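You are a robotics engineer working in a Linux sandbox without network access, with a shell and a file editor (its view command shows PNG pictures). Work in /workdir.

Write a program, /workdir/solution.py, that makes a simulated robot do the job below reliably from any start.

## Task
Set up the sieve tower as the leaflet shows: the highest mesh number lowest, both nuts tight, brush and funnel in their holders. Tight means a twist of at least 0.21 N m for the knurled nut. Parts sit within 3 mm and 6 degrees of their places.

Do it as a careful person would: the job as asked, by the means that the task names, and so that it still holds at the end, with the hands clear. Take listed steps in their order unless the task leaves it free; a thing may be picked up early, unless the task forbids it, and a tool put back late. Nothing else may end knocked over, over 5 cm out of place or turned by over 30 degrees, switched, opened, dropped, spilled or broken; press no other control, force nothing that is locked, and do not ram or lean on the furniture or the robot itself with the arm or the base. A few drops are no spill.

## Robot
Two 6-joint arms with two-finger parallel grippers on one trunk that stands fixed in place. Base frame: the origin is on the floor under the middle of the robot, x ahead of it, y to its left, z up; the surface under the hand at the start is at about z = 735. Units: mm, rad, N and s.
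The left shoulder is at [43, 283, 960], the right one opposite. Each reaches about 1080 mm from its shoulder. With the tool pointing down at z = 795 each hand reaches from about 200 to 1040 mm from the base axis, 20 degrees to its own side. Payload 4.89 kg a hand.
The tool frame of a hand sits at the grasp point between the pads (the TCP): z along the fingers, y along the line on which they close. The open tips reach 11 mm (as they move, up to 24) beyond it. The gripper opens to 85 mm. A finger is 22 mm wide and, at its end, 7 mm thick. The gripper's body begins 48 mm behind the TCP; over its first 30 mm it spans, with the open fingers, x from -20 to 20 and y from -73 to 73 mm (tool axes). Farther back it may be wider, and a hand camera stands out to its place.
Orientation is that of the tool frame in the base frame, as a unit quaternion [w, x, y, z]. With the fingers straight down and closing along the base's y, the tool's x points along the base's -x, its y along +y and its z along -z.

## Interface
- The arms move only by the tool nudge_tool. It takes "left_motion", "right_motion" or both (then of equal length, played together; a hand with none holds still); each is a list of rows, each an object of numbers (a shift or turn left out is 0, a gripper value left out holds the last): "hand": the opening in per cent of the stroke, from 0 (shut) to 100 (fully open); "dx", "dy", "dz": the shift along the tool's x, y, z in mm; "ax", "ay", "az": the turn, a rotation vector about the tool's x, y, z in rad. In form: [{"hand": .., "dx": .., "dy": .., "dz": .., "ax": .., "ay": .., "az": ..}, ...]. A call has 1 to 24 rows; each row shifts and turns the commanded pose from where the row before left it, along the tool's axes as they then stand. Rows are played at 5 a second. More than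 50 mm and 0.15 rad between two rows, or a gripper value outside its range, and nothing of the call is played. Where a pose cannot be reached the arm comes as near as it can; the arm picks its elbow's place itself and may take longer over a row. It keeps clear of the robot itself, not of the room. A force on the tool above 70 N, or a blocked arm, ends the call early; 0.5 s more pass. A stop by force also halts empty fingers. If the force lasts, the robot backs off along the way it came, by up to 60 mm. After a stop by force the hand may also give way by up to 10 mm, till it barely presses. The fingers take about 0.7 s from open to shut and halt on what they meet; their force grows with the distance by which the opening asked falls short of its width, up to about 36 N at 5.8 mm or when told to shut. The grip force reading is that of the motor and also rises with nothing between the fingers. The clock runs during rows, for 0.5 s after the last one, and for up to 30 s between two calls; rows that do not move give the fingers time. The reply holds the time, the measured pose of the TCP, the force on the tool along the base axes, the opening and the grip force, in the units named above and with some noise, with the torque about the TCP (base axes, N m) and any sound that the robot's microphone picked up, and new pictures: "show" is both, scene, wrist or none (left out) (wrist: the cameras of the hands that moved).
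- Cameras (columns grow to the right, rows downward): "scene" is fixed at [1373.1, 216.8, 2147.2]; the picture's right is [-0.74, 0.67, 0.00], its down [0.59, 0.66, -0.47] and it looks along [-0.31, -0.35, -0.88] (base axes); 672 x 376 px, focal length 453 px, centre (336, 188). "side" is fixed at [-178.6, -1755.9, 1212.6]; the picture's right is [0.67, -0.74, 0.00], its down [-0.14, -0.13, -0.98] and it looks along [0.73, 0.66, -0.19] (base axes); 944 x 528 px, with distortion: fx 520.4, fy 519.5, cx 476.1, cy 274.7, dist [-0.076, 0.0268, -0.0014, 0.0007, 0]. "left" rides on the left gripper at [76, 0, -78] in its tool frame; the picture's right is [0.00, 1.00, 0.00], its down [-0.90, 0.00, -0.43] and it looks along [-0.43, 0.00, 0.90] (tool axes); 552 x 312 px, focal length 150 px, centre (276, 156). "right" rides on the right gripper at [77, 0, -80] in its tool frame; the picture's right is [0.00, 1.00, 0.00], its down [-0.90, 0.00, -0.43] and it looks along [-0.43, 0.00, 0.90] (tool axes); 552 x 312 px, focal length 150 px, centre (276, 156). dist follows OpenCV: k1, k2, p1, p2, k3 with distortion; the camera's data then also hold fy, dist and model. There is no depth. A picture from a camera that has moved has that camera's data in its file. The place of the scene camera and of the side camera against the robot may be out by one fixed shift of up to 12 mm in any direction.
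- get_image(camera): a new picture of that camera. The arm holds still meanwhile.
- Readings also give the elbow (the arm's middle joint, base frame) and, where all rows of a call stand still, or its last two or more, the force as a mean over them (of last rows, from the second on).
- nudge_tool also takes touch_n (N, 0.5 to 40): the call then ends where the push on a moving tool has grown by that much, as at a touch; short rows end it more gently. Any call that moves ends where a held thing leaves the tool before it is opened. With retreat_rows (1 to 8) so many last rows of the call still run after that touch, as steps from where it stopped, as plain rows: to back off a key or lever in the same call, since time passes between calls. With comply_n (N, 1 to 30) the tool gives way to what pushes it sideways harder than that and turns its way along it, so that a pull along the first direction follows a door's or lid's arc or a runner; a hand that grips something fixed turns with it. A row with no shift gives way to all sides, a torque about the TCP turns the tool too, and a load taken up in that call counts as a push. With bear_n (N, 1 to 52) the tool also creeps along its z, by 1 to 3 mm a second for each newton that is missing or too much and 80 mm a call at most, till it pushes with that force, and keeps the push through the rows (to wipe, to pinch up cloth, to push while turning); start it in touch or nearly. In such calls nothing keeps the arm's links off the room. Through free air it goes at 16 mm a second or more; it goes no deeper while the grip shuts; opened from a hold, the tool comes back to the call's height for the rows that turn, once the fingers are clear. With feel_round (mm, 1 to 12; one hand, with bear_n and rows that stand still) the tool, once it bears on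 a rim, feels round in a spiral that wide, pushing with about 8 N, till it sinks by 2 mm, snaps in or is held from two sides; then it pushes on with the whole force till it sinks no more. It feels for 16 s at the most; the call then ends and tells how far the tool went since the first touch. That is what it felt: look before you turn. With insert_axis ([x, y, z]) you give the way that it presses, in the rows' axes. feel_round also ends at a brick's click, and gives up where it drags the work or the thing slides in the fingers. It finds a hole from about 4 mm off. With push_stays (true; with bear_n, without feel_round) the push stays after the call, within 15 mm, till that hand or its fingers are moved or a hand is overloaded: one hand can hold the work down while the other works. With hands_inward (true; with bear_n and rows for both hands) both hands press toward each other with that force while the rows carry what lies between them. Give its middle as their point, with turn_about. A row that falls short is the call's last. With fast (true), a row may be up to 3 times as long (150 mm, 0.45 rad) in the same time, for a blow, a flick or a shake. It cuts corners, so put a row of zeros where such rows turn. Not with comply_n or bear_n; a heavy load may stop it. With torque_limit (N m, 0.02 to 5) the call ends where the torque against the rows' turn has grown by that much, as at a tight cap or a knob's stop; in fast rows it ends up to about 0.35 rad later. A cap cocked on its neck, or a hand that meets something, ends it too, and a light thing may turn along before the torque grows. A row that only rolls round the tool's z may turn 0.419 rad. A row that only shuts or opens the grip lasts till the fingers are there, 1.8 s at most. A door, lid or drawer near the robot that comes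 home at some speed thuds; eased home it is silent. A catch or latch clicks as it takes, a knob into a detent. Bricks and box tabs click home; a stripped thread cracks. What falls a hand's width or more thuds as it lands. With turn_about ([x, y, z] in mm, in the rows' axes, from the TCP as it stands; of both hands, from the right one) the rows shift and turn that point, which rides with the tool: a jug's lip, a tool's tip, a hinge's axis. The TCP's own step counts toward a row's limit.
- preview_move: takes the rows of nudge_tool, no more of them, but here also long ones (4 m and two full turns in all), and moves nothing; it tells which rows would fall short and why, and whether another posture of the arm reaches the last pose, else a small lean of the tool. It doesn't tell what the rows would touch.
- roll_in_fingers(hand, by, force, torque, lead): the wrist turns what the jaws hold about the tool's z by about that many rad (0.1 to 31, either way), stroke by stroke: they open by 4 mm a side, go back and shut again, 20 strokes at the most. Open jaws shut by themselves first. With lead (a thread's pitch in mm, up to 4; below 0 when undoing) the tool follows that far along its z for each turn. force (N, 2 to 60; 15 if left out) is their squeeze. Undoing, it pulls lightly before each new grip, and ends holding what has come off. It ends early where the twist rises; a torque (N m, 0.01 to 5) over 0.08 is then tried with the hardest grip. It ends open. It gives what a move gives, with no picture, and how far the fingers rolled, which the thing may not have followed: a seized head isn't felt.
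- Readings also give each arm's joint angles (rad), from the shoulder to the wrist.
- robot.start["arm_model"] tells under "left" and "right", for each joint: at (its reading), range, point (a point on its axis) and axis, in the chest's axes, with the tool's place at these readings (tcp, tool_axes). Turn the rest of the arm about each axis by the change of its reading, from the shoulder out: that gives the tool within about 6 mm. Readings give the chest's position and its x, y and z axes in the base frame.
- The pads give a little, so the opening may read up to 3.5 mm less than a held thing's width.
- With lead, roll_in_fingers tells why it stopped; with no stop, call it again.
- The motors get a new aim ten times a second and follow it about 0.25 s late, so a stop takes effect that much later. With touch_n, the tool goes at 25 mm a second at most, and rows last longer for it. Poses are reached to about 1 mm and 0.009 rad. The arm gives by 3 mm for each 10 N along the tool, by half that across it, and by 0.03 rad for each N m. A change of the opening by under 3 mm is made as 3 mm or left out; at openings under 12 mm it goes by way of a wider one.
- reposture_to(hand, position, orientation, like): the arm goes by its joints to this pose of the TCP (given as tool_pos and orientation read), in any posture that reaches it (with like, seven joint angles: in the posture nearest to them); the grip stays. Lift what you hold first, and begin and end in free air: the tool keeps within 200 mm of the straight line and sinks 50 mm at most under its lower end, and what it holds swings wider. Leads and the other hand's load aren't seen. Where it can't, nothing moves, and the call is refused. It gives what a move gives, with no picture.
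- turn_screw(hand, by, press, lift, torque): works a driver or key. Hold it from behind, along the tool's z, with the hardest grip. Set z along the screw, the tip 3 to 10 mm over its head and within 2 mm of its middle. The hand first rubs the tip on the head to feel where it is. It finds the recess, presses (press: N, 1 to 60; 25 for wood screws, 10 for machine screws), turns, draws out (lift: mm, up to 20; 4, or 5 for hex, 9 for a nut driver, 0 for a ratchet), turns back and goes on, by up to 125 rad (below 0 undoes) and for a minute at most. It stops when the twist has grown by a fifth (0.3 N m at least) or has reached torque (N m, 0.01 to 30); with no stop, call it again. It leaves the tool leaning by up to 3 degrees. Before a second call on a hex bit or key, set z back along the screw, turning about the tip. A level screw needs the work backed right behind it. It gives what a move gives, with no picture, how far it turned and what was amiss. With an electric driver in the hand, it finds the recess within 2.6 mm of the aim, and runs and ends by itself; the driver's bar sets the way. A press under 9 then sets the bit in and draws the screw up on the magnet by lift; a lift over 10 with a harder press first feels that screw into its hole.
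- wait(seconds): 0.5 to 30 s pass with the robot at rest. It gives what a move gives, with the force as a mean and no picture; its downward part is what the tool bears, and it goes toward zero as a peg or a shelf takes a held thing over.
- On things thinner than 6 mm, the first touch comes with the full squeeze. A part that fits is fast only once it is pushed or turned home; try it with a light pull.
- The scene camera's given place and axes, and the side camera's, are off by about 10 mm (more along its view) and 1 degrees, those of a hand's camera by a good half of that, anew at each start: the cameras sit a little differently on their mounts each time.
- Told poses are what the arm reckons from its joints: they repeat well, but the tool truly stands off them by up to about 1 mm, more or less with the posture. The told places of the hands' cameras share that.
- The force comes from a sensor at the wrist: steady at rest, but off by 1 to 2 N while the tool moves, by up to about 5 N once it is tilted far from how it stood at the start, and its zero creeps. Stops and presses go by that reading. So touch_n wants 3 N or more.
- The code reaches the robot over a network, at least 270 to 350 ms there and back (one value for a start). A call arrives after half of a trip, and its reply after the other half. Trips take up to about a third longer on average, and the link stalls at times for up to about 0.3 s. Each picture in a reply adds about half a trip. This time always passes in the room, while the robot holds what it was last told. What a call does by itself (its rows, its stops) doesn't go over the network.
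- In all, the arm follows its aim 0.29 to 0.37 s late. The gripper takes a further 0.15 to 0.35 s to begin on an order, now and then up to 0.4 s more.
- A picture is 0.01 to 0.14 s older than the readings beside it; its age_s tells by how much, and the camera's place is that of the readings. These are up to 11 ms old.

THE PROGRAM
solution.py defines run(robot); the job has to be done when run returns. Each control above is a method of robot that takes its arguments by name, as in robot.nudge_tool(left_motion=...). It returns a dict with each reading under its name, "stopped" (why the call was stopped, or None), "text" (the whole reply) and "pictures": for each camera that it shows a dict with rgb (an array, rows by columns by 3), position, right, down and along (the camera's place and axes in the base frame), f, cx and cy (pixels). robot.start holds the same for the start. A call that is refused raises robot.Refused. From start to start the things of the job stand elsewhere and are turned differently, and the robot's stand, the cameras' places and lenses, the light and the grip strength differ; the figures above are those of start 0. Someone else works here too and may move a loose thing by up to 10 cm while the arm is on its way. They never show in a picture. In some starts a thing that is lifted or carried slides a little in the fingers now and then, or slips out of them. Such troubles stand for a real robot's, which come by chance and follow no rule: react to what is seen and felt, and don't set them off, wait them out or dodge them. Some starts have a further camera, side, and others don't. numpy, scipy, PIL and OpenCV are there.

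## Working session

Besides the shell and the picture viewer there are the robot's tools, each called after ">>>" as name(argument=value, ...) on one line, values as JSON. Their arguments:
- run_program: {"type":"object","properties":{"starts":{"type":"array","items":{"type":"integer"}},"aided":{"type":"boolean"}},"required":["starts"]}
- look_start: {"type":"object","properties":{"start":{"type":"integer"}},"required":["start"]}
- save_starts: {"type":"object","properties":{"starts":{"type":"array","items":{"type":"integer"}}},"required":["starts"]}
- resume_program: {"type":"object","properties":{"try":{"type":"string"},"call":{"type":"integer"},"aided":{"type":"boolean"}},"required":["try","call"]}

Start 0 reads:
clock: 0.0
left_tool_pos: [639.5, 213.9, 1052.1]
left_orientation: [0.0, 0.0, 1.0, 0.0]
left_ft_force: [0.0, 0.0, 0.0]
left_moment: [0.0, 0.0, 0.0]
left_gripper_width: 85.2
left_finger_force: 0.1
left_joint angles: [0.122, 0.276, 0.0, 1.487, 1.763, 1.571, 0.122]
left_elbow: [173.9, 399.1, 1369.1]
right_tool_pos: [665.4, -219.9, 999.5]
right_orientation: [0.0, 0.0, 1.0, 0.0]
right_ft_force: [0.0, 0.0, 0.0]
right_moment: [0.0, 0.0, 0.0]
right_gripper_width: 85.2
right_finger_force: 0.0
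right_joint angles: [0.108, 0.358, 0.0, 1.515, 1.873, 1.571, 0.108]
right_elbow: [208.1, -397.0, 1358.0]
chest position: [-0.1, -0.0, 960.1]
chest axes: [[1.0, 0.0, 0.0], [0.0, 1.0, 0.0], [0.0, 0.0, 1.0]]
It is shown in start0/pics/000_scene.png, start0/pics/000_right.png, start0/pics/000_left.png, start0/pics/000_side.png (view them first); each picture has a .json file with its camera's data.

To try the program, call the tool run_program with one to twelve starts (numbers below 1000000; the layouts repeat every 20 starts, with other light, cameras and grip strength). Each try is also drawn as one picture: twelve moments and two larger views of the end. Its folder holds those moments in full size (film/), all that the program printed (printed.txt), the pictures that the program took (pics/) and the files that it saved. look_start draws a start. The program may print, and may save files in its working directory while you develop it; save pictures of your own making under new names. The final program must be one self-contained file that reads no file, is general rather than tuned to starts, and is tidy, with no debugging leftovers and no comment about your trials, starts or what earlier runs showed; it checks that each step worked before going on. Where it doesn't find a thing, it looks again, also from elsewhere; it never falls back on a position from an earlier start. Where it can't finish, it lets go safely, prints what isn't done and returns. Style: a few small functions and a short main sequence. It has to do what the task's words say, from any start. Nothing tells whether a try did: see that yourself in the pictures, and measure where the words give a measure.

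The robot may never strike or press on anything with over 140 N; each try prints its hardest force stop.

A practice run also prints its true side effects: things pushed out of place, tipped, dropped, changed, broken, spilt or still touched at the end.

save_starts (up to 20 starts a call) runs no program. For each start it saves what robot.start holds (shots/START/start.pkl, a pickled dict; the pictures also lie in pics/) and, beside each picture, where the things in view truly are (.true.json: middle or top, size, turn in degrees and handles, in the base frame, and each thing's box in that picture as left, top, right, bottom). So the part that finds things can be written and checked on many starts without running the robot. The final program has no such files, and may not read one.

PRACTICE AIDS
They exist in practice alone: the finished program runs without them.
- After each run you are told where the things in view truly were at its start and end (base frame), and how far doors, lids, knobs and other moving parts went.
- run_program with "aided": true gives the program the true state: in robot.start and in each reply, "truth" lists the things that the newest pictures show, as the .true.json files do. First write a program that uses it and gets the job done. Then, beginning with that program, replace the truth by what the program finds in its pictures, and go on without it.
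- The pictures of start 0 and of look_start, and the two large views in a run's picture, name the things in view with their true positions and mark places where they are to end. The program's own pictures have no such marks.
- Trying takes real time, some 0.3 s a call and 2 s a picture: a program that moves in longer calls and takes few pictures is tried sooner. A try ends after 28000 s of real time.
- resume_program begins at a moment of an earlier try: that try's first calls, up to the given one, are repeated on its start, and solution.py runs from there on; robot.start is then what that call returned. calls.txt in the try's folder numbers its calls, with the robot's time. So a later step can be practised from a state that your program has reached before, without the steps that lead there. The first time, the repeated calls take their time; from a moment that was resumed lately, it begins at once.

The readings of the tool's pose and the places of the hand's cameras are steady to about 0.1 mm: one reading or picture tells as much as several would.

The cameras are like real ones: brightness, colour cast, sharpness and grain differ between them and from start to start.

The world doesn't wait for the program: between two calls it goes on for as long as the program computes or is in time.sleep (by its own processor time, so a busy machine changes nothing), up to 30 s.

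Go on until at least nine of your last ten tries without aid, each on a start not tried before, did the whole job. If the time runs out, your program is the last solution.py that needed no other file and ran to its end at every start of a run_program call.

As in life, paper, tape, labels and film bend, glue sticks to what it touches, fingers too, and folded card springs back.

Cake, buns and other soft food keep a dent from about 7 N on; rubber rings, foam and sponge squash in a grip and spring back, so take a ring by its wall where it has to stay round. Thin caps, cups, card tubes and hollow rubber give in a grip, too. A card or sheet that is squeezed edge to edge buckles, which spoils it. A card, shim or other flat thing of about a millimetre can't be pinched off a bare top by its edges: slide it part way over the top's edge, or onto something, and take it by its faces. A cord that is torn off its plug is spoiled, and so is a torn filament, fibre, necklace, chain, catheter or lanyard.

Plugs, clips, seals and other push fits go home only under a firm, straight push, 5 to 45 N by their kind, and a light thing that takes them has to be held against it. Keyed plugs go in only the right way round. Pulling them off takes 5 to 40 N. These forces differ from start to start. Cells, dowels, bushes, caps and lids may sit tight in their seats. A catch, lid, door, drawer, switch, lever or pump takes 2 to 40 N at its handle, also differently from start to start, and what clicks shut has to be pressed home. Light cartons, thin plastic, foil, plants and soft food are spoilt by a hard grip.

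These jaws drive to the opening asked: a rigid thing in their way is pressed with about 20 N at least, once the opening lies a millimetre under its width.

```bash
cd /workdir; ls -laR . | head -60; cat start0/pics/*.json; nproc; free -g; python3 -V
```

```text
.:
total 16
drwxr-xr-x  4 agent agent 4096 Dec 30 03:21 .
drwxr-xr-x 22 root  root  4096 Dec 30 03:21 ..
drwxr-xr-x  2 agent agent 4096 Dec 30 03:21 pics
drwxr-xr-x  3 agent agent 4096 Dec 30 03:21 start0

./pics:
total 8
drwxr-xr-x 2 agent agent 4096 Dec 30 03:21 .
drwxr-xr-x 4 agent agent 4096 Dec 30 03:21 ..

./start0:
total 12
drwxr-xr-x 3 agent agent 4096 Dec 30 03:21 .
drwxr-xr-x 4 agent agent 4096 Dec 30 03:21 ..
drwxr-xr-x 2 agent agent 4096 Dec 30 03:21 pics

./start0/pics:
total 1448
drwxr-xr-x 2 agent agent   4096 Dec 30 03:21 .
drwxr-xr-x 3 agent agent   4096 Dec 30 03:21 ..
-rw-r--r-- 1 agent agent    195 Jan  1  1970 000_left.json
-rw-r--r-- 1 agent agent 230303 Jan  1  1970 000_left.png
-rw-r--r-- 1 agent agent    195 Jan  1  1970 000_right.json
-rw-r--r-- 1 agent agent 248808 Jan  1  1970 000_right.png
-rw-r--r-- 1 agent agent    196 Jan  1  1970 000_scene.json
-rw-r--r-- 1 agent agent 383036 Jan  1  1970 000_scene.png
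-rw-r--r-- 1 agent agent    274 Jan  1  1970 000_side.json
-rw-r--r-- 1 agent agent 589587 Jan  1  1970 000_side.png
{"position": [563.3, 214.5, 1130.5], "right": [0.0009, 1.0, -0.0012], "down": [0.9027, -0.0003, 0.4302], "along": [0.4302, -0.0015, -0.9027], "f": 150.0, "cx": 276.0, "cy": 156.0, "age_s": 0.104}{"position": [588.5, -220.0, 1079.2], "right": [0.001, 1.0, -0.0009], "down": [0.9031, -0.0004, 0.4295], "along": [0.4295, -0.0013, -0.9031], "f": 150.0, "cx": 276.0, "cy": 156.0, "age_s": 0.095}{"position": [1373.1, 216.8, 2147.2], "right": [-0.7441, 0.6681, 0.0], "down": [0.5898, 0.657, -0.4695], "along": [-0.3137, -0.3494, -0.8829], "f": 453.3, "cx": 336.0, "cy": 188.0, "age_s": 0.107}{"position": [-178.6, -1755.9, 1212.6], "right": [0.6728, -0.7398, 0.0], "down": [-0.143, -0.13, -0.9811], "along": [0.7258, 0.6602, -0.1933], "f": 520.4, "cx": 476.1, "cy": 274.7, "fy": 519.5, "dist": [-0.076, 0.0268, -0.0014, 0.0007, 0], "model": "radial", "age_s": 0.112}2
               total        used        free      shared  buff/cache   available
Mem:               3           0           3           0           0           3
Swap:              0           0           0
Python 3.13.15
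```

View /workdir/start0/pics/000_scene.png

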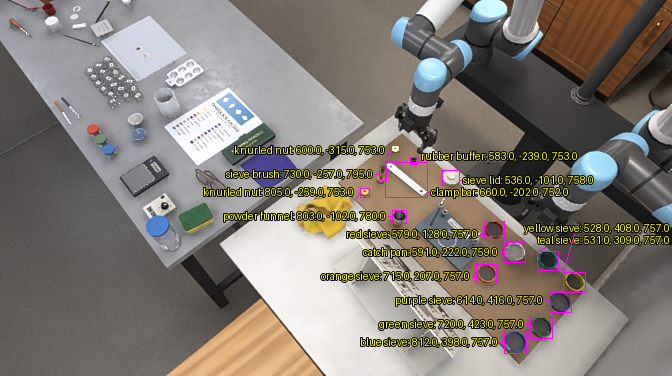

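View /workdir/start0/pics/000_right.png

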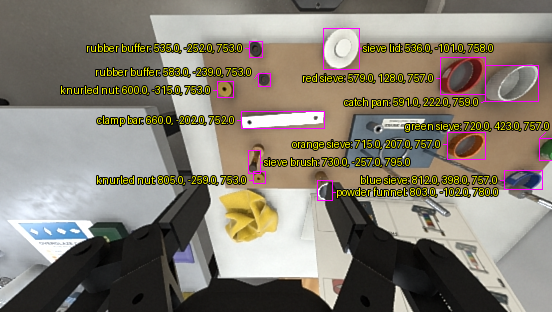

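View /workdir/start0/pics/000_left.png

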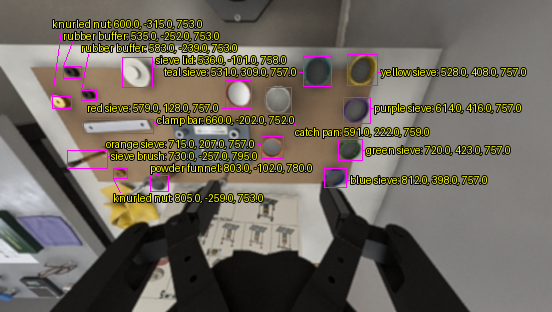

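View /workdir/start0/pics/000_side.png

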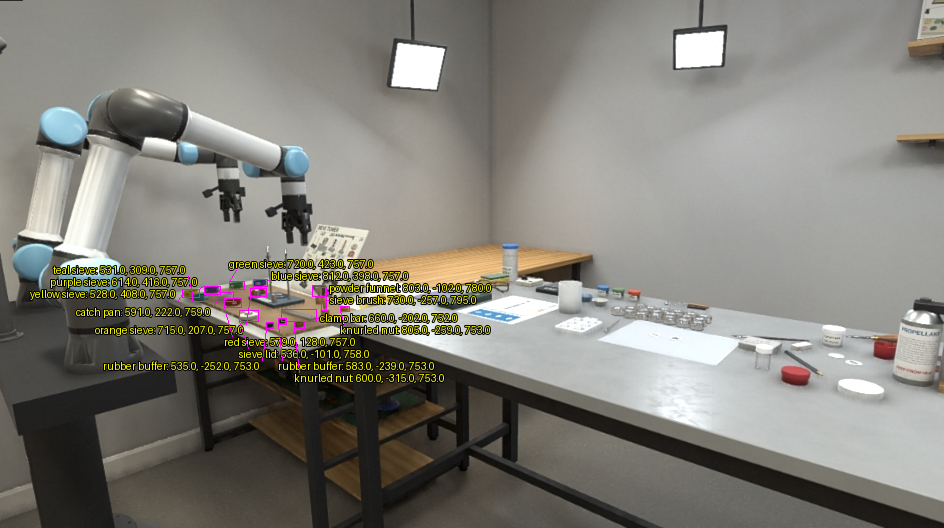

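>>> save_starts(starts=[0,1,2,3,4,5,6,7,8,9,10,11,12,13,14,15,16,17,18,19])

```text
shots/0: start.pkl, pics/000_scene.true.json, pics/000_right.true.json, pics/000_left.true.json, pics/000_side.true.json
shots/1: start.pkl, pics/000_scene.true.json, pics/000_right.true.json, pics/000_left.true.json, pics/000_side.true.json
shots/2: start.pkl, pics/000_scene.true.json, pics/000_right.true.json, pics/000_left.true.json, pics/000_side.true.json
shots/3: start.pkl, pics/000_scene.true.json, pics/000_right.true.json, pics/000_left.true.json, pics/000_side.true.json
shots/4: start.pkl, pics/000_scene.true.json, pics/000_right.true.json, pics/000_left.true.json, pics/000_side.true.json
shots/5: start.pkl, pics/000_scene.true.json, pics/000_right.true.json, pics/000_left.true.json, pics/000_side.true.json
shots/6: start.pkl, pics/000_scene.true.json, pics/000_right.true.json, pics/000_left.true.json, pics/000_side.true.json
shots/7: start.pkl, pics/000_scene.true.json, pics/000_right.true.json, pics/000_left.true.json, pics/000_side.true.json
shots/8: start.pkl, pics/000_scene.true.json, pics/000_right.true.json, pics/000_left.true.json, pics/000_side.true.json
shots/9: start.pkl, pics/000_scene.true.json, pics/000_right.true.json, pics/000_left.true.json, pics/000_side.true.json
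shots/10: start.pkl, pics/000_scene.true.json, pics/000_right.true.json, pics/000_left.true.json, pics/000_side.true.json
shots/11: start.pkl, pics/000_scene.true.json, pics/000_right.true.json, pics/000_left.true.json, pics/000_side.true.json
shots/12: start.pkl, pics/000_scene.true.json, pics/000_right.true.json, pics/000_left.true.json, pics/000_side.true.json
shots/13: start.pkl, pics/000_scene.true.json, pics/000_right.true.json, pics/000_left.true.json, pics/000_side.true.json
shots/14: start.pkl, pics/000_scene.true.json, pics/000_right.true.json, pics/000_left.true.json, pics/000_side.true.json
shots/15: start.pkl, pics/000_scene.true.json, pics/000_right.true.json, pics/000_left.true.json, pics/000_side.true.json
shots/16: start.pkl, pics/000_scene.true.json, pics/000_right.true.json, pics/000_left.true.json, pics/000_side.true.json
shots/17: start.pkl, pics/000_scene.true.json, pics/000_right.true.json, pics/000_left.true.json, pics/000_side.true.json
shots/18: start.pkl, pics/000_scene.true.json, pics/000_right.true.json, pics/000_left.true.json, pics/000_side.true.json
shots/19: start.pkl, pics/000_scene.true.json, pics/000_right.true.json, pics/000_left.true.json, pics/000_side.true.json
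```

```bash
cd /workdir; ls shots/0 shots/0/pics; cat shots/0/pics/000_scene.true.json; echo; python3 -c "
import pickle
d=pickle.load(open('shots/0/start.pkl','rb'))
for k,v in d.items():
    if k=='pictures':
        for c,p in v.items(): print(c,{a:(b.shape if hasattr(b,'shape') and a=='rgb' else b) for a,b in p.items()})
    else: print(k,repr(v))
"
```

```text
shots/0:
pics
start.pkl

shots/0/pics:
000_left.json
000_left.png
000_left.true.json
000_right.json
000_right.png
000_right.true.json
000_scene.json
000_scene.png
000_scene.true.json
000_side.json
000_side.png
000_side.true.json
{"time_s": 0.0, "things": [{"name": "catch pan", "centre": [591.0, 222.0, 759.0], "size": [59.0, 59.0, 25.0], "yaw": -100.0, "tilt": 0, "foot_top_z": [747.0, 772.0], "box": [504, 242, 525, 262]}, {"name": "purple sieve", "centre": [614.0, 416.0, 757.0], "size": [59.0, 59.0, 20.0], "yaw": -74.0, "tilt": 0, "foot_top_z": [747.0, 767.0], "box": [549, 292, 571, 312]}, {"name": "blue sieve", "centre": [812.0, 398.0, 757.0], "size": [59.0, 59.0, 20.0], "yaw": 78.0, "tilt": 0, "foot_top_z": [747.0, 767.0], "box": [504, 331, 526, 353]}, {"name": "teal sieve", "centre": [531.0, 309.0, 757.0], "size": [59.0, 59.0, 20.0], "yaw": 26.0, "tilt": 0, "foot_top_z": [747.0, 767.0], "box": [537, 251, 558, 270]}, {"name": "green sieve", "centre": [720.0, 423.0, 757.0], "size": [59.0, 59.0, 20.0], "yaw": 54.0, "tilt": 0, "foot_top_z": [747.0, 767.0], "box": [530, 317, 552, 338]}, {"name": "yellow sieve", "centre": [528.0, 408.0, 757.0], "size": [59.0, 59.0, 20.0], "yaw": 78.0, "tilt": 0, "foot_top_z": [747.0, 767.0], "box": [563, 272, 585, 292]}, {"name": "orange sieve", "centre": [715.0, 207.0, 757.0], "size": [59.0, 59.0, 20.0], "yaw": -117.0, "tilt": 0, "foot_top_z": [747.0, 767.0], "box": [476, 264,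 496, 283]}, {"name": "red sieve", "centre": [579.0, 128.0, 757.0], "size": [59.0, 59.0, 20.0], "yaw": 108.0, "tilt": 0, "foot_top_z": [747.0, 767.0], "box": [484, 221, 504, 239]}, {"name": "sieve lid", "centre": [536.0, -101.0, 758.0], "size": [59.0, 59.0, 23.0], "yaw": -88.0, "tilt": 0, "foot_top_z": [747.0, 770.0], "box": [442, 170, 459, 185]}, {"name": "clamp bar", "centre": [660.0, -202.0, 752.0], "size": [172.0, 24.0, 10.0], "yaw": -86.0, "tilt": 0, "foot_top_z": [747.0, 757.0], "box": [385, 162, 427, 197]}, {"name": "rubber buffer", "centre": [583.0, -239.0, 753.0], "size": [22.0, 22.0, 12.0], "yaw": 88.0, "tilt": 0, "foot_top_z": [747.0, 759.0], "box": [410, 157, 417, 164]}, {"name": "rubber buffer", "centre": [535.0, -252.0, 753.0], "size": [22.0, 22.0, 12.0], "yaw": -16.0, "tilt": 0, "foot_top_z": [747.0, 759.0]}, {"name": "sieve brush", "centre": [730.0, -257.0, 795.0], "size": [16.0, 16.0, 96.0], "yaw": -90.0, "tilt": 0, "foot_top_z": [747.0, 843.0], "box": [379, 165, 386, 180]}, {"name": "powder funnel", "centre": [803.0, -102.0, 780.0], "size": [44.0, 42.0, 66.0], "yaw": -90.0, "tilt": 0, "foot_top_z": [747.0, 813.0], "box": [392, 210, 406, 223]}, {"name": "knurled nut", "centre": [805.0, -259.0, 753.0], "size": [28.0, 28.0, 13.0], "yaw": 167.0, "tilt": 0, "foot_top_z": [747.0, 760.0], "box": [360, 188, 369, 197]}, {"name": "knurled nut", "centre": [600.0, -315.0, 753.0], "size": [28.0, 28.0, 13.0], "yaw": 116.0, "tilt": 0, "foot_top_z": [747.0, 760.0], "box": [391, 145, 399, 153]}]}
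stopped None
text 'clock: 0.0\nleft_tool_pos: [639.5, 213.9, 1052.1]\nleft_orientation: [0.0, 0.0, 1.0, 0.0]\nleft_ft_force: [0.0, 0.0, 0.0]\nleft_moment: [0.0, 0.0, 0.0]\nleft_gripper_width: 85.2\nleft_finger_force: 0.1\nleft_joint angles: [0.122, 0.276, 0.0, 1.487, 1.763, 1.571, 0.122]\nleft_elbow: [173.9, 399.1, 1369.1]\nright_tool_pos: [665.4, -219.9, 999.5]\nright_orientation: [0.0, 0.0, 1.0, 0.0]\nright_ft_force: [0.0, 0.0, 0.0]\nright_moment: [0.0, 0.0, 0.0]\nright_gripper_width: 85.2\nright_finger_force: 0.0\nright_joint angles: [0.108, 0.358, 0.0, 1.515, 1.873, 1.571, 0.108]\nright_elbow: [208.1, -397.0, 1358.0]\nchest position: [-0.1, -0.0, 960.1]\nchest axes: [[1.0, 0.0, 0.0], [0.0, 1.0, 0.0], [0.0, 0.0, 1.0]]'
clock 0.0
left_tool_pos [639.5, 213.9, 1052.1]
left_orientation [0.0, 0.0, 1.0, 0.0]
left_ft_force [0.0, 0.0, 0.0]
left_moment [0.0, 0.0, 0.0]
left_gripper_width 85.2
left_finger_force 0.1
left_joint angles [0.122, 0.276, 0.0, 1.487, 1.763, 1.571, 0.122]
left_elbow [173.9, 399.1, 1369.1]
right_tool_pos [665.4, -219.9, 999.5]
right_orientation [0.0, 0.0, 1.0, 0.0]
right_ft_force [0.0, 0.0, 0.0]
right_moment [0.0, 0.0, 0.0]
right_gripper_width 85.2
right_finger_force 0.0
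right_joint angles [0.108, 0.358, 0.0, 1.515, 1.873, 1.571, 0.108]
right_elbow [208.1, -397.0, 1358.0]
chest position [-0.1, -0.0, 960.1]
chest axes [[1.0, 0.0, 0.0], [0.0, 1.0, 0.0], [0.0, 0.0, 1.0]]
scene {'position': array([1373.1,  216.8, 2147.2]), 'right': array([-0.7441,  0.6681,  0.    ]), 'down': array([ 0.5898,  0.657 , -0.4695]), 'along': array([-0.3137, -0.3494, -0.8829]), 'f': 453.3, 'cx': 336.0, 'cy': 188.0, 'age_s': 0.107, 'rgb': (376, 672, 3)}
right {'position': array([ 588.5, -220. , 1079.2]), 'right': array([ 1.e-03,  1.e+00, -9.e-04]), 'down': array([ 9.031e-01, -4.000e-04,  4.295e-01]), 'along': array([ 0.4295, -0.0013, -0.9031]), 'f': 150.0, 'cx': 276.0, 'cy': 156.0, 'age_s': 0.095, 'rgb': (312, 552, 3)}
left {'position': array([ 563.3,  214.5, 1130.5]), 'right': array([ 9.0e-04,  1.0e+00, -1.2e-03]), 'down': array([ 9.027e-01, -3.000e-04,  4.302e-01]), 'along': array([ 0.4302, -0.0015, -0.9027]), 'f': 150.0, 'cx': 276.0, 'cy': 156.0, 'age_s': 0.104, 'rgb': (312, 552, 3)}
side {'position': array([ -178.6, -1755.9,  1212.6]), 'right': array([ 0.6728, -0.7398,  0.    ]), 'down': array([-0.143 , -0.13  , -0.9811]), 'along': array([ 0.7258,  0.6602, -0.1933]), 'f': 520.4, 'cx': 476.1, 'cy': 274.7, 'fy': 519.5, 'dist': array([-0.076 ,  0.0268, -0.0014,  0.0007,  0.    ]), 'model': 'radial', 'age_s': 0.112, 'rgb': (528, 944, 3)}
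arm_model {'left': {'at': [0.12235, 0.27506, 0.0, 1.48754, 1.76331, 1.57062, 0.12182], 'range': [[-2.96706, 2.96706], [-1.65806, 1.95477], [0.0, 0.0], [0.03491, 2.86234], [-1.15192, 4.76475], [-2.96706, 2.96706], [-3.05433, 3.05433]], 'point': [[60.0, 420.0, 0.0], [43.2, 283.0, 0.0], [43.2, 283.0, 0.0], [173.7, 399.0, 409.0], [555.7, 352.0, 334.3], [540.2, 226.0, 334.3], [639.5, 213.8, 234.3]], 'axis': [[0.0, 0.0, -1.0], [0.122, 0.9925, 0.0], [0.0, 0.0, 0.0], [0.122, 0.9925, 0.0], [-0.122, -0.9925, 0.0], [0.9925, -0.122, 0.0007], [-0.0007, 0.0002, 1.0]], 'slides': [False, False, False, False, False, False, False], 'tcp': [639.6, 213.7, 92.3], 'tool_axes': [[-1.0, 0.0005, -0.0007], [0.0005, 1.0, -0.0002], [0.0007, -0.0002, -1.0]]}, 'right': {'at': [0.10751, 0.35849, 0.0, 1.51442, 1.87274, 1.5708, 0.10786], 'range': [[-2.96706, 2.96706], [-1.65806, 1.95477], [0.0, 0.0], [0.03491, 2.86234], [-1.15192, 4.76475], [-2.96706, 2.96706], [-3.05433, 3.05433]], 'point': [[60.0, -420.0, 0.0], [45.2, -282.8, 0.0], [45.2, -282.8, 0.0], [207.5, -397.0, 398.0], [579.6, -356.8, 281.4], [566.0, -230.6, 281.4], [665.4, -219.8, 181.3]], 'axis': [[0.0, 0.0, 1.0], [-0.1074, 0.9942, 0.0], [0.0, 0.0, 0.0], [-0.1074, 0.9942, 0.0], [0.1074, -0.9942, 0.0], [-0.9942, -0.1074, 0.0001], [-0.0001, 0.0, -1.0]], 'slides': [False, False, False, False, False, False, False], 'tcp': [665.4, -219.8, 39.3], 'tool_axes': [[-1.0, 0.0003, 0.0001], [0.0003, 1.0, 0.0], [-0.0001, 0.0, -1.0]]}}
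```

```bash
cd /workdir; python3 -c "
import json,pickle,glob
for s in range(20):
    d=pickle.load(open(f'shots/{s}/start.pkl','rb'))
    T={}
    for c in ['scene','left','right']:
        for t in json.load(open(f'shots/{s}/pics/000_{c}.true.json'))['things']:
            T[(t['name'],tuple(t['centre']))]=t
    print('---',s,d['left_tool_pos'],d['right_tool_pos'],d['left_orientation'],d['right_orientation'],list(d['pictures']), d['chest position'], d['pictures']['left']['f'],d['pictures']['right']['f'])
    print('; '.join(f\"{t['name']} {[int(x) for x in t['centre']]}\"+(f\" y{t['yaw']}\" if t['name'] in('clamp bar','powder funnel','sieve brush') else '') for t in T.values()))
print({(t['name'],tuple(t['size'])) for s in range(20) for t in json.load(open(f'shots/{s}/pics/000_scene.true.json'))['things']})
"
mkdir -p v; python3 -c "
from PIL import Image
for c,n in (('left','l'),('right','r')):
    W=Image.new('RGB',(552*3,312*4))
    for s in range(12):
        W.paste(Image.open(f'shots/{s}/pics/000_{c}.png'),(552*(s%3),312*(s//3)))
    W.save(f'v/m_{n}.png')
"
```

```text
--- 0 [639.5, 213.9, 1052.1] [665.4, -219.9, 999.5] [0.0, 0.0, 1.0, 0.0] [0.0, 0.0, 1.0, 0.0] ['scene', 'right', 'left', 'side'] [-0.1, -0.0, 960.1] 150.0 150.0
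catch pan [591, 222, 759]; purple sieve [614, 416, 757]; blue sieve [812, 398, 757]; teal sieve [531, 309, 757]; green sieve [720, 423, 757]; yellow sieve [528, 408, 757]; orange sieve [715, 207, 757]; red sieve [579, 128, 757]; sieve lid [536, -101, 758]; clamp bar [660, -202, 752] y-86.0; rubber buffer [583, -239, 753]; rubber buffer [535, -252, 753]; sieve brush [730, -257, 795] y-90.0; powder funnel [803, -102, 780] y-90.0; knurled nut [805, -259, 753]; knurled nut [600, -315, 753]
--- 1 [538.8, 155.0, 1091.3] [650.6, -275.2, 1060.4] [0.0, 0.0, 1.0, -0.001] [0.0, 0.0, 1.0, 0.0] ['scene', 'right', 'left', 'side'] [-0.2, 0.0, 960.2] 150.0 150.0
catch pan [552, 169, 759]; purple sieve [774, 424, 757]; blue sieve [844, 318, 757]; teal sieve [547, 313, 757]; green sieve [660, 413, 757]; yellow sieve [515, 410, 754]; orange sieve [772, 208, 757]; red sieve [676, 208, 757]; sieve lid [526, 62, 758]; clamp bar [662, -332, 752] y-93.0; rubber buffer [606, -381, 741]; rubber buffer [772, -246, 753]; sieve brush [730, -257, 795] y-90.0; powder funnel [803, -102, 780] y-90.0; knurled nut [718, -330, 753]; knurled nut [592, -260, 753]
--- 2 [535.3, 166.4, 1054.8] [596.6, -234.8, 1082.4] [0.0, 0.0, 1.0, 0.0] [-0.001, -0.001, 1.0, 0.0] ['scene', 'right', 'left', 'side'] [-0.1, 0.1, 960.0] 150.0 150.0
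catch pan [307, 121, 759]; purple sieve [529, 390, 757]; blue sieve [551, 290, 757]; teal sieve [330, 300, 757]; green sieve [425, 293, 757]; yellow sieve [371, 427, 757]; orange sieve [522, 208, 757]; red sieve [426, 208, 757]; sieve lid [283, 28, 758]; clamp bar [410, -202, 752] y-86.0; rubber buffer [289, -167, 753]; rubber buffer [515, -239, 753]; sieve brush [480, -257, 795] y-90.0; powder funnel [553, -102, 780] y-90.0; knurled nut [503, -341, 753]; knurled nut [322, -300, 753]
--- 3 [494.2, 371.5, 1100.8] [605.6, -52.6, 1005.5] [0.0, 0.0, 1.0, 0.0] [0.001, 0.0, 1.0, 0.0] ['scene', 'right', 'left', 'side'] [0.1, -0.1, 960.0] 150.0 150.0
catch pan [437, 276, 759]; purple sieve [601, 400, 757]; blue sieve [365, 499, 754]; teal sieve [397, 376, 757]; green sieve [567, 533, 757]; yellow sieve [471, 490, 757]; orange sieve [653, 300, 757]; red sieve [526, 308, 757]; sieve lid [385, 76, 758]; clamp bar [517, -54, 752] y-103.0; rubber buffer [427, -202, 753]; rubber buffer [563, -226, 753]; sieve brush [580, -157, 795] y-90.0; powder funnel [633, -4, 780] y-124.0; knurled nut [402, -28, 753]; knurled nut [450, -105, 753]
--- 4 [639.7, 332.1, 998.4] [667.3, -265.0, 1010.5] [0.0, 0.0, 1.0, 0.0] [0.001, 0.0, 1.0, 0.0] ['scene', 'right', 'left', 'side'] [-0.0, 0.0, 960.1] 150.0 150.0
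catch pan [399, 215, 759]; purple sieve [476, 300, 757]; blue sieve [580, 349, 757]; teal sieve [380, 300, 757]; green sieve [476, 392, 757]; yellow sieve [386, 379, 757]; orange sieve [572, 208, 757]; red sieve [372, 120, 757]; sieve lid [326, -53, 758]; clamp bar [456, -145, 752] y-162.0; rubber buffer [379, -295, 753]; rubber buffer [582, -168, 753]; sieve brush [530, -257, 795] y-90.0; powder funnel [603, -102, 780] y-90.0; knurled nut [557, -302, 753]; knurled nut [365, -230, 753]
--- 5 [535.4, 165.7, 1079.4] [608.6, -348.1, 1073.4] [0.0, 0.0, 1.0, 0.0] [0.0, 0.0, 1.0, 0.0] ['scene', 'right', 'left', 'side'] [0.2, -0.2, 960.0] 150.0 150.0
catch pan [454, 208, 759]; purple sieve [476, 300, 757]; blue sieve [579, 321, 757]; teal sieve [361, 315, 757]; green sieve [516, 416, 757]; yellow sieve [386, 439, 757]; orange sieve [386, 52, 757]; red sieve [561, 203, 757]; sieve lid [347, -106, 758]; clamp bar [402, -323, 752] y165.0; rubber buffer [401, -218, 753]; rubber buffer [337, -188, 753]; sieve brush [530, -257, 795] y-90.0; powder funnel [513, -107, 780] y150.0; knurled nut [449, -247, 753]; knurled nut [585, -237, 753]
--- 6 [570.2, 398.5, 1005.3] [548.7, -114.8, 1036.9] [0.0, 0.0, 1.0, 0.0] [0.0, 0.0, 1.0, 0.0] ['scene', 'right', 'left', 'side'] [-0.1, 0.1, 960.2] 150.0 150.0
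catch pan [478, 259, 759]; purple sieve [441, 355, 757]; blue sieve [564, 481, 757]; teal sieve [318, 350, 755]; green sieve [573, 388, 757]; yellow sieve [394, 440, 757]; orange sieve [380, 240, 757]; red sieve [399, 150, 757]; sieve lid [328, 20, 758]; clamp bar [460, -119, 752] y113.0; rubber buffer [576, -288, 753]; rubber buffer [481, -301, 753]; sieve brush [530, -207, 795] y-90.0; powder funnel [603, -52, 780] y-90.0; knurled nut [369, -199, 753]; knurled nut [384, -266, 753]
--- 7 [559.4, 394.7, 1024.4] [540.3, -147.8, 1095.9] [-0.001, 0.0, 1.0, 0.0] [-0.001, 0.0, 1.0, -0.001] ['scene', 'right', 'left', 'side'] [-0.0, 0.1, 959.8] 150.0 150.0
catch pan [296, 266, 759]; purple sieve [426, 350, 757]; blue sieve [327, 493, 757]; teal sieve [520, 451, 757]; green sieve [426, 442, 757]; yellow sieve [301, 378, 757]; orange sieve [522, 258, 757]; red sieve [426, 258, 757]; sieve lid [282, 149, 758]; clamp bar [454, -91, 752] y24.0; rubber buffer [419, -286, 753]; rubber buffer [467, -248, 753]; sieve brush [480, -207, 795] y-90.0; powder funnel [281, 60, 780] y123.0; knurled nut [323, -271, 753]; knurled nut [260, -208, 748]
--- 8 [616.4, 433.8, 1021.9] [539.3, -151.8, 1059.7] [0.001, 0.001, 1.0, 0.0] [0.0, 0.0, 1.0, 0.0] ['scene', 'right', 'left', 'side'] [0.0, 0.1, 960.0] 150.0 150.0
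catch pan [443, 225, 759]; purple sieve [586, 433, 757]; blue sieve [710, 419, 757]; teal sieve [431, 399, 757]; green sieve [644, 525, 757]; yellow sieve [476, 553, 755]; orange sieve [697, 320, 757]; red sieve [470, 92, 757]; sieve lid [453, 1, 758]; clamp bar [568, -53, 752] y86.0; rubber buffer [568, -179, 753]; rubber buffer [504, -190, 753]; sieve brush [630, -157, 795] y-90.0; powder funnel [703, -2, 780] y-90.0; knurled nut [504, -106, 753]; knurled nut [645, -251, 753]
--- 9 [695.3, 303.2, 1029.9] [569.9, -298.8, 1039.8] [0.0, 0.0, 1.0, 0.0] [0.0, -0.002, 1.0, 0.0] ['scene', 'right', 'left', 'side'] [0.0, 0.1, 959.8] 150.0 150.0
catch pan [450, 175, 759]; purple sieve [576, 300, 757]; blue sieve [696, 292, 757]; teal sieve [684, 382, 757]; green sieve [574, 433, 757]; yellow sieve [486, 428, 757]; orange sieve [492, 3, 757]; red sieve [576, 208, 757]; sieve lid [449, -98, 758]; clamp bar [708, -305, 752] y-77.0; rubber buffer [615, -324, 753]; rubber buffer [520, -250, 753]; sieve brush [630, -257, 795] y-90.0; powder funnel [554, -102, 780] y-96.0; knurled nut [435, -211, 753]; knurled nut [667, -158, 753]
--- 10 [686.7, 278.0, 1005.5] [631.9, -309.3, 1084.8] [0.001, 0.0, 1.0, 0.0] [0.0, 0.001, 1.0, 0.001] ['scene', 'right', 'left', 'side'] [0.1, 0.0, 959.9] 150.0 150.0
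catch pan [436, 184, 759]; purple sieve [526, 300, 757]; blue sieve [680, 312, 757]; teal sieve [430, 300, 757]; green sieve [608, 403, 757]; yellow sieve [378, 455, 755]; orange sieve [622, 208, 757]; red sieve [437, 38, 757]; sieve lid [389, -85, 758]; clamp bar [510, -202, 752] y-86.0; rubber buffer [407, -191, 753]; rubber buffer [618, -238, 753]; sieve brush [580, -257, 795] y-90.0; powder funnel [653, -102, 780] y-90.0; knurled nut [614, -313, 753]; knurled nut [667, -237, 753]
--- 11 [635.4, 246.2, 1054.9] [575.3, -280.6, 1101.8] [0.0, 0.0, 1.0, 0.0] [0.0, 0.0, 1.0, 0.0] ['scene', 'right', 'left', 'side'] [0.0, -0.1, 960.0] 150.0 150.0
catch pan [652, 118, 759]; purple sieve [680, 434, 757]; blue sieve [872, 300, 757]; teal sieve [654, 306, 757]; green sieve [774, 332, 757]; yellow sieve [870, 435, 757]; orange sieve [726, 219, 757]; red sieve [671, -25, 757]; sieve lid [680, -112, 758]; clamp bar [717, -349, 752] y77.0; rubber buffer [814, -314, 753]; rubber buffer [890, -267, 753]; sieve brush [830, -257, 795] y-90.0; powder funnel [903, -102, 780] y-90.0; knurled nut [917, -216, 753]; knurled nut [617, -260, 749]
--- 12 [538.8, 155.0, 1092.4] [601.9, -351.0, 1001.0] [0.0, -0.001, 1.0, 0.0] [0.0, 0.0, 1.0, 0.0] ['scene', 'right', 'left', 'side'] [0.1, -0.1, 960.1] 150.0 150.0
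catch pan [588, 170, 759]; purple sieve [630, 305, 757]; blue sieve [802, 356, 757]; teal sieve [518, 299, 755]; green sieve [707, 396, 757]; yellow sieve [537, 406, 757]; orange sieve [772, 208, 757]; red sieve [601, 37, 757]; sieve lid [580, -112, 758]; clamp bar [571, -310, 752] y-152.0; rubber buffer [594, -199, 753]; rubber buffer [785, -336, 753]; sieve brush [730, -257, 795] y-90.0; powder funnel [803, -102, 780] y-90.0; knurled nut [639, -131, 753]; knurled nut [719, -314, 753]
--- 13 [600.6, 286.8, 1095.8] [648.6, -150.6, 1043.0] [0.001, 0.0, 1.0, 0.0] [0.0, 0.0, 1.0, 0.0] ['scene', 'right', 'left', 'side'] [0.0, -0.0, 960.0] 150.0 150.0
catch pan [377, 237, 759]; purple sieve [617, 446, 757]; blue sieve [508, 339, 757]; teal sieve [355, 333, 757]; green sieve [520, 481, 757]; yellow sieve [377, 505, 755]; orange sieve [600, 253, 757]; red sieve [453, 264, 757]; sieve lid [472, -55, 758]; clamp bar [581, -195, 752] y89.0; rubber buffer [485, -224, 753]; rubber buffer [313, -147, 745]; sieve brush [530, -207, 795] y-90.0; powder funnel [603, -52, 780] y-90.0; knurled nut [454, -297, 753]; knurled nut [328, -272, 753]
--- 14 [630.0, 252.8, 1061.6] [534.8, -167.5, 1087.5] [0.0, 0.0, 1.0, 0.0] [0.0, 0.0, 1.0, 0.0] ['scene', 'right', 'left', 'side'] [0.1, -0.1, 960.1] 150.0 150.0
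catch pan [466, 199, 759]; purple sieve [476, 300, 757]; blue sieve [585, 386, 757]; teal sieve [380, 300, 757]; green sieve [572, 292, 757]; yellow sieve [348, 440, 757]; orange sieve [572, 208, 757]; red sieve [366, 91, 757]; sieve lid [310, -39, 754]; clamp bar [431, -150, 752] y3.0; rubber buffer [628, -283, 753]; rubber buffer [411, -316, 753]; sieve brush [530, -257, 795] y-90.0; powder funnel [563, -107, 780] y-114.0; knurled nut [613, -193, 753]; knurled nut [316, -161, 748]
--- 15 [512.9, 225.7, 1015.9] [658.5, -283.8, 1003.6] [0.0, -0.001, 1.0, 0.0] [0.0, 0.0, 1.0, 0.0] ['scene', 'right', 'left', 'side'] [0.0, 0.1, 960.1] 150.0 150.0
catch pan [348, 37, 759]; purple sieve [476, 300, 757]; blue sieve [575, 367, 757]; teal sieve [375, 269, 757]; green sieve [402, 386, 757]; yellow sieve [317, 389, 754]; orange sieve [572, 208, 757]; red sieve [476, 208, 757]; sieve lid [342, -107, 758]; clamp bar [460, -202, 752] y-86.0; rubber buffer [508, -154, 753]; rubber buffer [561, -323, 753]; sieve brush [530, -257, 795] y-90.0; powder funnel [603, -102, 780] y-90.0; knurled nut [603, -172, 753]; knurled nut [615, -276, 753]
--- 16 [649.7, 246.6, 1096.5] [585.4, -266.9, 1102.2] [0.0, 0.0, 1.0, 0.0] [0.0, 0.0, 1.0, 0.0] ['scene', 'right', 'left', 'side'] [-0.0, -0.1, 960.0] 150.0 150.0
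catch pan [367, 189, 759]; purple sieve [476, 300, 757]; blue sieve [627, 315, 757]; teal sieve [380, 300, 757]; green sieve [486, 421, 757]; yellow sieve [393, 440, 757]; orange sieve [572, 208, 757]; red sieve [476, 208, 757]; sieve lid [317, 1, 756]; clamp bar [306, -187, 740] y-92.0; rubber buffer [426, -347, 753]; rubber buffer [362, -279, 753]; sieve brush [530, -257, 795] y-90.0; powder funnel [495, -113, 780] y-152.0; knurled nut [343, -328, 753]; knurled nut [403, -121, 753]
--- 17 [543.6, 137.3, 1023.2] [705.8, -352.2, 1007.6] [0.0, -0.001, 1.0, 0.0] [0.001, 0.0, 1.0, -0.002] ['scene', 'right', 'left', 'side'] [0.1, 0.2, 959.9] 150.0 150.0
catch pan [394, -22, 759]; purple sieve [465, 274, 757]; blue sieve [619, 337, 757]; teal sieve [380, 300, 757]; green sieve [451, 392, 757]; yellow sieve [339, 435, 757]; orange sieve [572, 208, 757]; red sieve [403, 56, 757]; sieve lid [380, -112, 758]; clamp bar [475, -173, 752] y103.0; rubber buffer [382, -342, 753]; rubber buffer [312, -173, 745]; sieve brush [530, -257, 795] y-90.0; powder funnel [603, -102, 780] y-90.0; knurled nut [577, -251, 753]; knurled nut [420, -299, 753]
--- 18 [659.0, 428.6, 1002.4] [548.6, -115.2, 1051.6] [0.0, 0.0, 1.0, 0.0] [0.0, 0.0, 1.0, 0.0] ['scene', 'right', 'left', 'side'] [-0.1, -0.1, 959.8] 150.0 150.0
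catch pan [447, 18, 759]; purple sieve [527, 412, 757]; blue sieve [698, 502, 757]; teal sieve [437, 413, 757]; green sieve [701, 400, 757]; yellow sieve [456, 520, 757]; orange sieve [672, 308, 757]; red sieve [446, 276, 757]; sieve lid [416, 123, 756]; clamp bar [560, -102, 752] y-86.0; rubber buffer [459, -189, 753]; rubber buffer [710, -78, 753]; sieve brush [630, -157, 795] y-90.0; powder funnel [703, -2, 780] y-90.0; knurled nut [607, -72, 753]; knurled nut [666, -227, 753]
--- 19 [580.3, 156.4, 1000.0] [577.5, -336.7, 1005.3] [0.0, -0.001, 1.0, 0.0] [0.0, 0.0, 1.0, 0.0] ['scene', 'right', 'left', 'side'] [0.1, -0.0, 960.0] 150.0 150.0
catch pan [455, 3, 759]; purple sieve [615, 292, 757]; blue sieve [734, 356, 757]; teal sieve [480, 300, 757]; green sieve [583, 417, 757]; yellow sieve [442, 394, 757]; orange sieve [672, 208, 757]; red sieve [514, 206, 757]; sieve lid [433, 112, 758]; clamp bar [560, -339, 752] y168.0; rubber buffer [614, -220, 753]; rubber buffer [455, -145, 753]; sieve brush [630, -257, 795] y-90.0; powder funnel [703, -102, 780] y-90.0; knurled nut [692, -281, 753]; knurled nut [635, -152, 753]
{('orange sieve', (59.0, 59.0, 20.0)), ('sieve lid', (59.0, 59.0, 23.0)), ('teal sieve', (59.0, 59.0, 20.0)), ('blue sieve', (59.0, 59.0, 20.0)), ('red sieve', (59.0, 59.0, 20.0)), ('sieve brush', (16.0, 16.0, 96.0)), ('yellow sieve', (59.0, 59.0, 20.0)), ('powder funnel', (44.0, 42.0, 66.0)), ('green sieve', (59.0, 59.0, 20.0)), ('purple sieve', (59.0, 59.0, 20.0)), ('knurled nut', (28.0, 28.0, 13.0)), ('catch pan', (59.0, 59.0, 25.0)), ('clamp bar', (172.0, 24.0, 10.0)), ('rubber buffer', (22.0, 22.0, 12.0))}
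```

View /workdir/v/m_r.png

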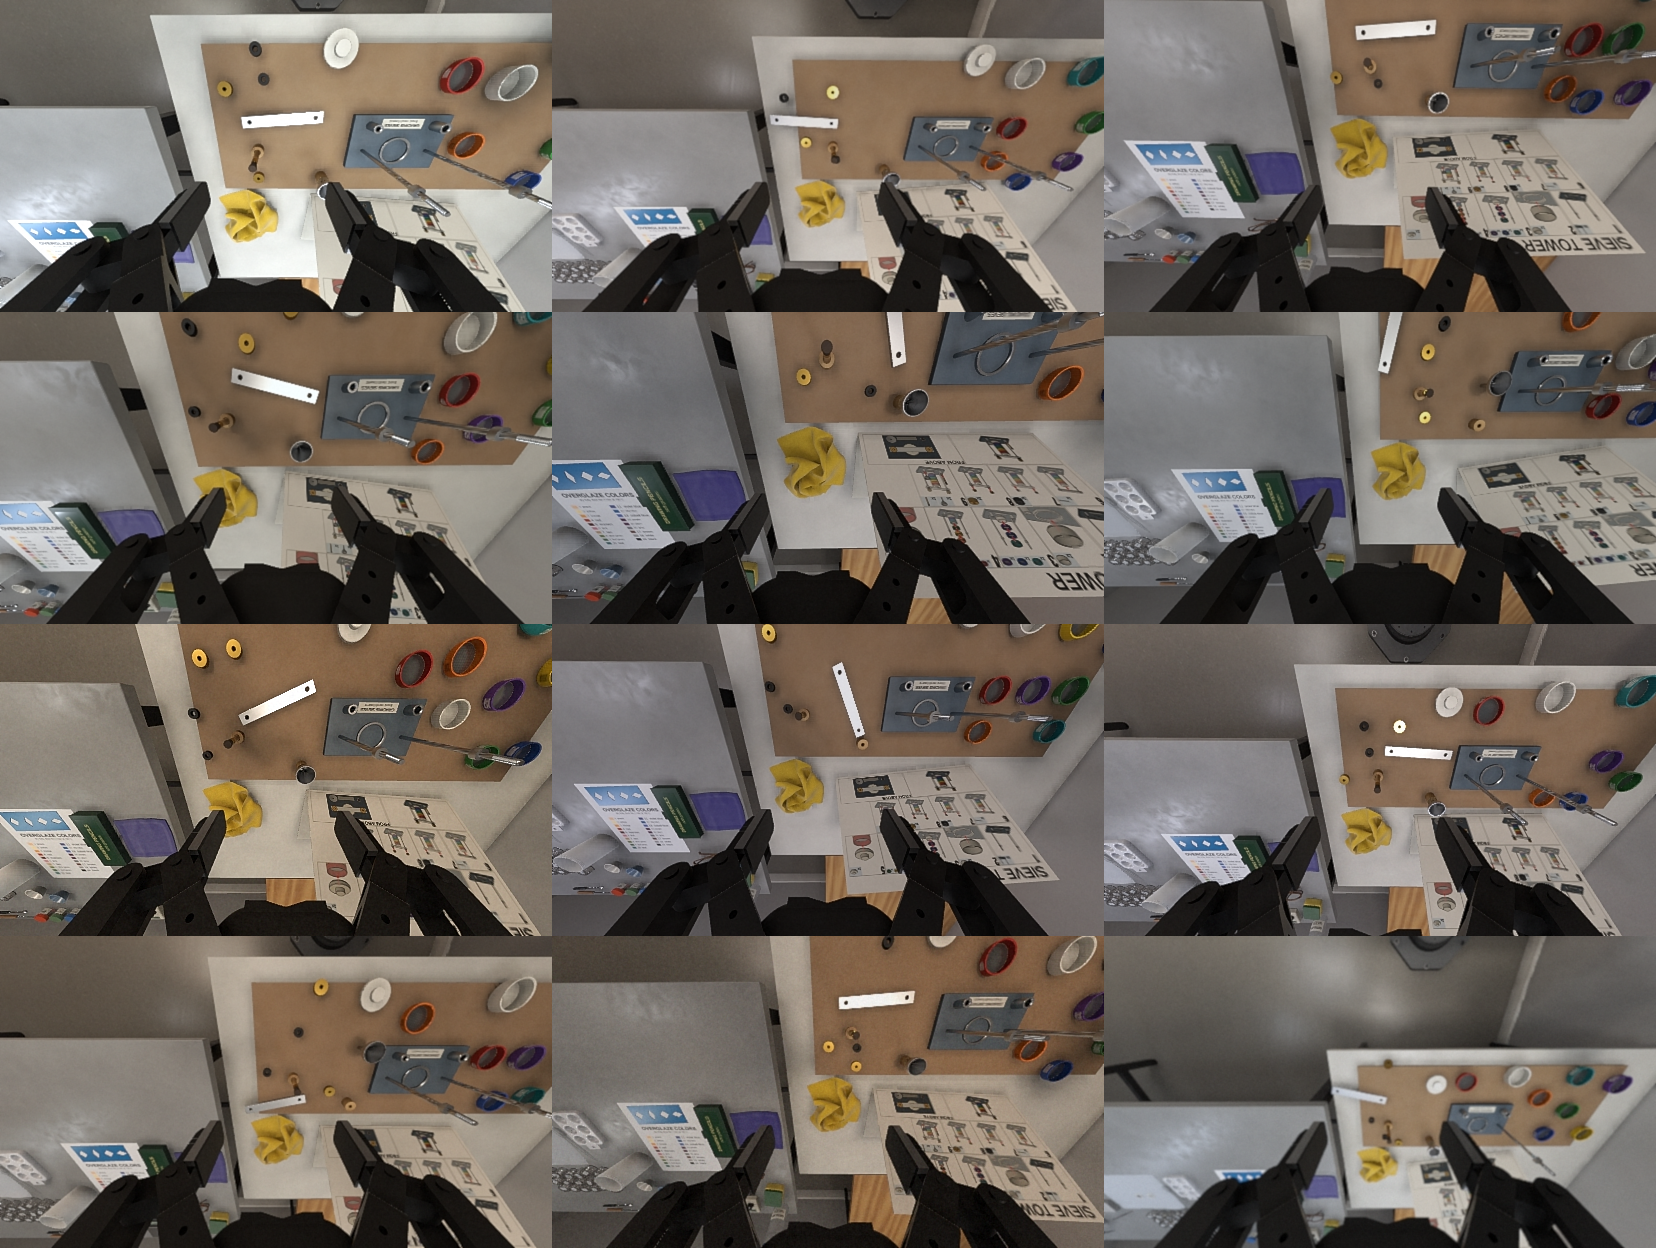

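```bash
cd /workdir; python3 -c "
import json,pickle,glob
for s in range(20):
    T={}
    for c in ['scene','left','right']:
        for t in json.load(open(f'shots/{s}/pics/000_{c}.true.json'))['things']:
            T[(t['name'],tuple(t['centre']))]=t
    for t in T.values():
        if t['tilt']!=0 or t['foot_top_z'][0]!=747: print(s,{k:v for k,v in t.items() if k!='box'})
"
python3 -c "
from PIL import Image
for c,n in (('left','l'),):
    W=Image.new('RGB',(552*3,312*4))
    for s in range(12):
        W.paste(Image.open(f'shots/{s}/pics/000_{c}.png'),(552*(s%3),312*(s//3)))
    W.save(f'v/m_{n}.png')
"
```

```text
1 {'name': 'yellow sieve', 'centre': [515.0, 410.0, 754.0], 'size': [59.0, 59.0, 20.0], 'yaw': 153.0, 'tilt': 23, 'foot_top_z': [729.0, 778.0]}
1 {'name': 'rubber buffer', 'centre': [606.0, -381.0, 741.0], 'size': [22.0, 22.0, 12.0], 'yaw': -107.0, 'tilt': 180, 'foot_top_z': [735.0, 747.0]}
3 {'name': 'blue sieve', 'centre': [365.0, 499.0, 754.0], 'size': [59.0, 59.0, 20.0], 'yaw': 37.0, 'tilt': 23, 'foot_top_z': [728.0, 779.0]}
6 {'name': 'teal sieve', 'centre': [318.0, 350.0, 755.0], 'size': [59.0, 59.0, 20.0], 'yaw': 107.0, 'tilt': 26, 'foot_top_z': [729.0, 780.0]}
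7 {'name': 'knurled nut', 'centre': [260.0, -208.0, 748.0], 'size': [28.0, 28.0, 13.0], 'yaw': 96.0, 'tilt': 90, 'foot_top_z': [730.0, 766.0]}
8 {'name': 'yellow sieve', 'centre': [476.0, 553.0, 755.0], 'size': [59.0, 59.0, 20.0], 'yaw': -134.0, 'tilt': 28, 'foot_top_z': [727.0, 784.0]}
10 {'name': 'yellow sieve', 'centre': [378.0, 455.0, 755.0], 'size': [59.0, 59.0, 20.0], 'yaw': -176.0, 'tilt': 26, 'foot_top_z': [732.0, 778.0]}
11 {'name': 'knurled nut', 'centre': [617.0, -260.0, 749.0], 'size': [28.0, 28.0, 13.0], 'yaw': -29.0, 'tilt': 43, 'foot_top_z': [731.0, 766.0]}
12 {'name': 'teal sieve', 'centre': [518.0, 299.0, 755.0], 'size': [59.0, 59.0, 20.0], 'yaw': 68.0, 'tilt': 25, 'foot_top_z': [729.0, 780.0]}
13 {'name': 'yellow sieve', 'centre': [377.0, 505.0, 755.0], 'size': [59.0, 59.0, 20.0], 'yaw': -170.0, 'tilt': 26, 'foot_top_z': [730.0, 779.0]}
13 {'name': 'rubber buffer', 'centre': [313.0, -147.0, 745.0], 'size': [22.0, 22.0, 12.0], 'yaw': -89.0, 'tilt': 90, 'foot_top_z': [731.0, 760.0]}
14 {'name': 'sieve lid', 'centre': [310.0, -39.0, 754.0], 'size': [59.0, 59.0, 23.0], 'yaw': 101.0, 'tilt': 20, 'foot_top_z': [731.0, 776.0]}
14 {'name': 'knurled nut', 'centre': [316.0, -161.0, 748.0], 'size': [28.0, 28.0, 13.0], 'yaw': -111.0, 'tilt': 37, 'foot_top_z': [732.0, 764.0]}
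15 {'name': 'yellow sieve', 'centre': [317.0, 389.0, 754.0], 'size': [59.0, 59.0, 20.0], 'yaw': -87.0, 'tilt': 24, 'foot_top_z': [732.0, 776.0]}
16 {'name': 'sieve lid', 'centre': [317.0, 1.0, 756.0], 'size': [59.0, 59.0, 23.0], 'yaw': 48.0, 'tilt': 25, 'foot_top_z': [728.0, 784.0]}
16 {'name': 'clamp bar', 'centre': [306.0, -187.0, 740.0], 'size': [172.0, 24.0, 10.0], 'yaw': -92.0, 'tilt': 0, 'foot_top_z': [735.0, 745.0]}
17 {'name': 'rubber buffer', 'centre': [312.0, -173.0, 745.0], 'size': [22.0, 22.0, 12.0], 'yaw': 90.0, 'tilt': 90, 'foot_top_z': [731.0, 760.0]}
18 {'name': 'sieve lid', 'centre': [416.0, 123.0, 756.0], 'size': [59.0, 59.0, 23.0], 'yaw': -118.0, 'tilt': 24, 'foot_top_z': [728.0, 783.0]}
```

>>> look_start(start=16)

```text
clock: 0.0
left_tool_pos: [649.7, 246.6, 1096.5]
left_orientation: [0.0, 0.0, 1.0, 0.0]
left_ft_force: [0.0, 0.0, 0.0]
left_moment: [0.0, 0.0, 0.0]
left_gripper_width: 85.2
left_finger_force: 0.0
left_joint angles: [0.066, 0.26, 0.0, 1.393, 1.655, 1.571, 0.068]
left_elbow: [169.0, 406.0, 1371.1]
right_tool_pos: [585.4, -266.9, 1102.2]
right_orientation: [0.0, 0.0, 1.0, 0.0]
right_ft_force: [0.0, 0.0, 0.0]
right_moment: [0.0, 0.0, 0.0]
right_gripper_width: 85.2
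right_finger_force: 0.1
right_joint angles: [0.037, 0.096, 0.0, 1.574, 1.67, 1.571, 0.037]
right_elbow: [100.0, -412.1, 1383.1]
chest position: [-0.0, -0.1, 960.0]
chest axes: [[1.0, 0.0, 0.0], [0.0, 1.0, 0.0], [0.0, 0.0, 1.0]]
pictures: runs/002_start16/pics/000_scene.png, runs/002_start16/pics/000_right.png, runs/002_start16/pics/000_left.png, runs/002_start16/pics/000_side.png
```

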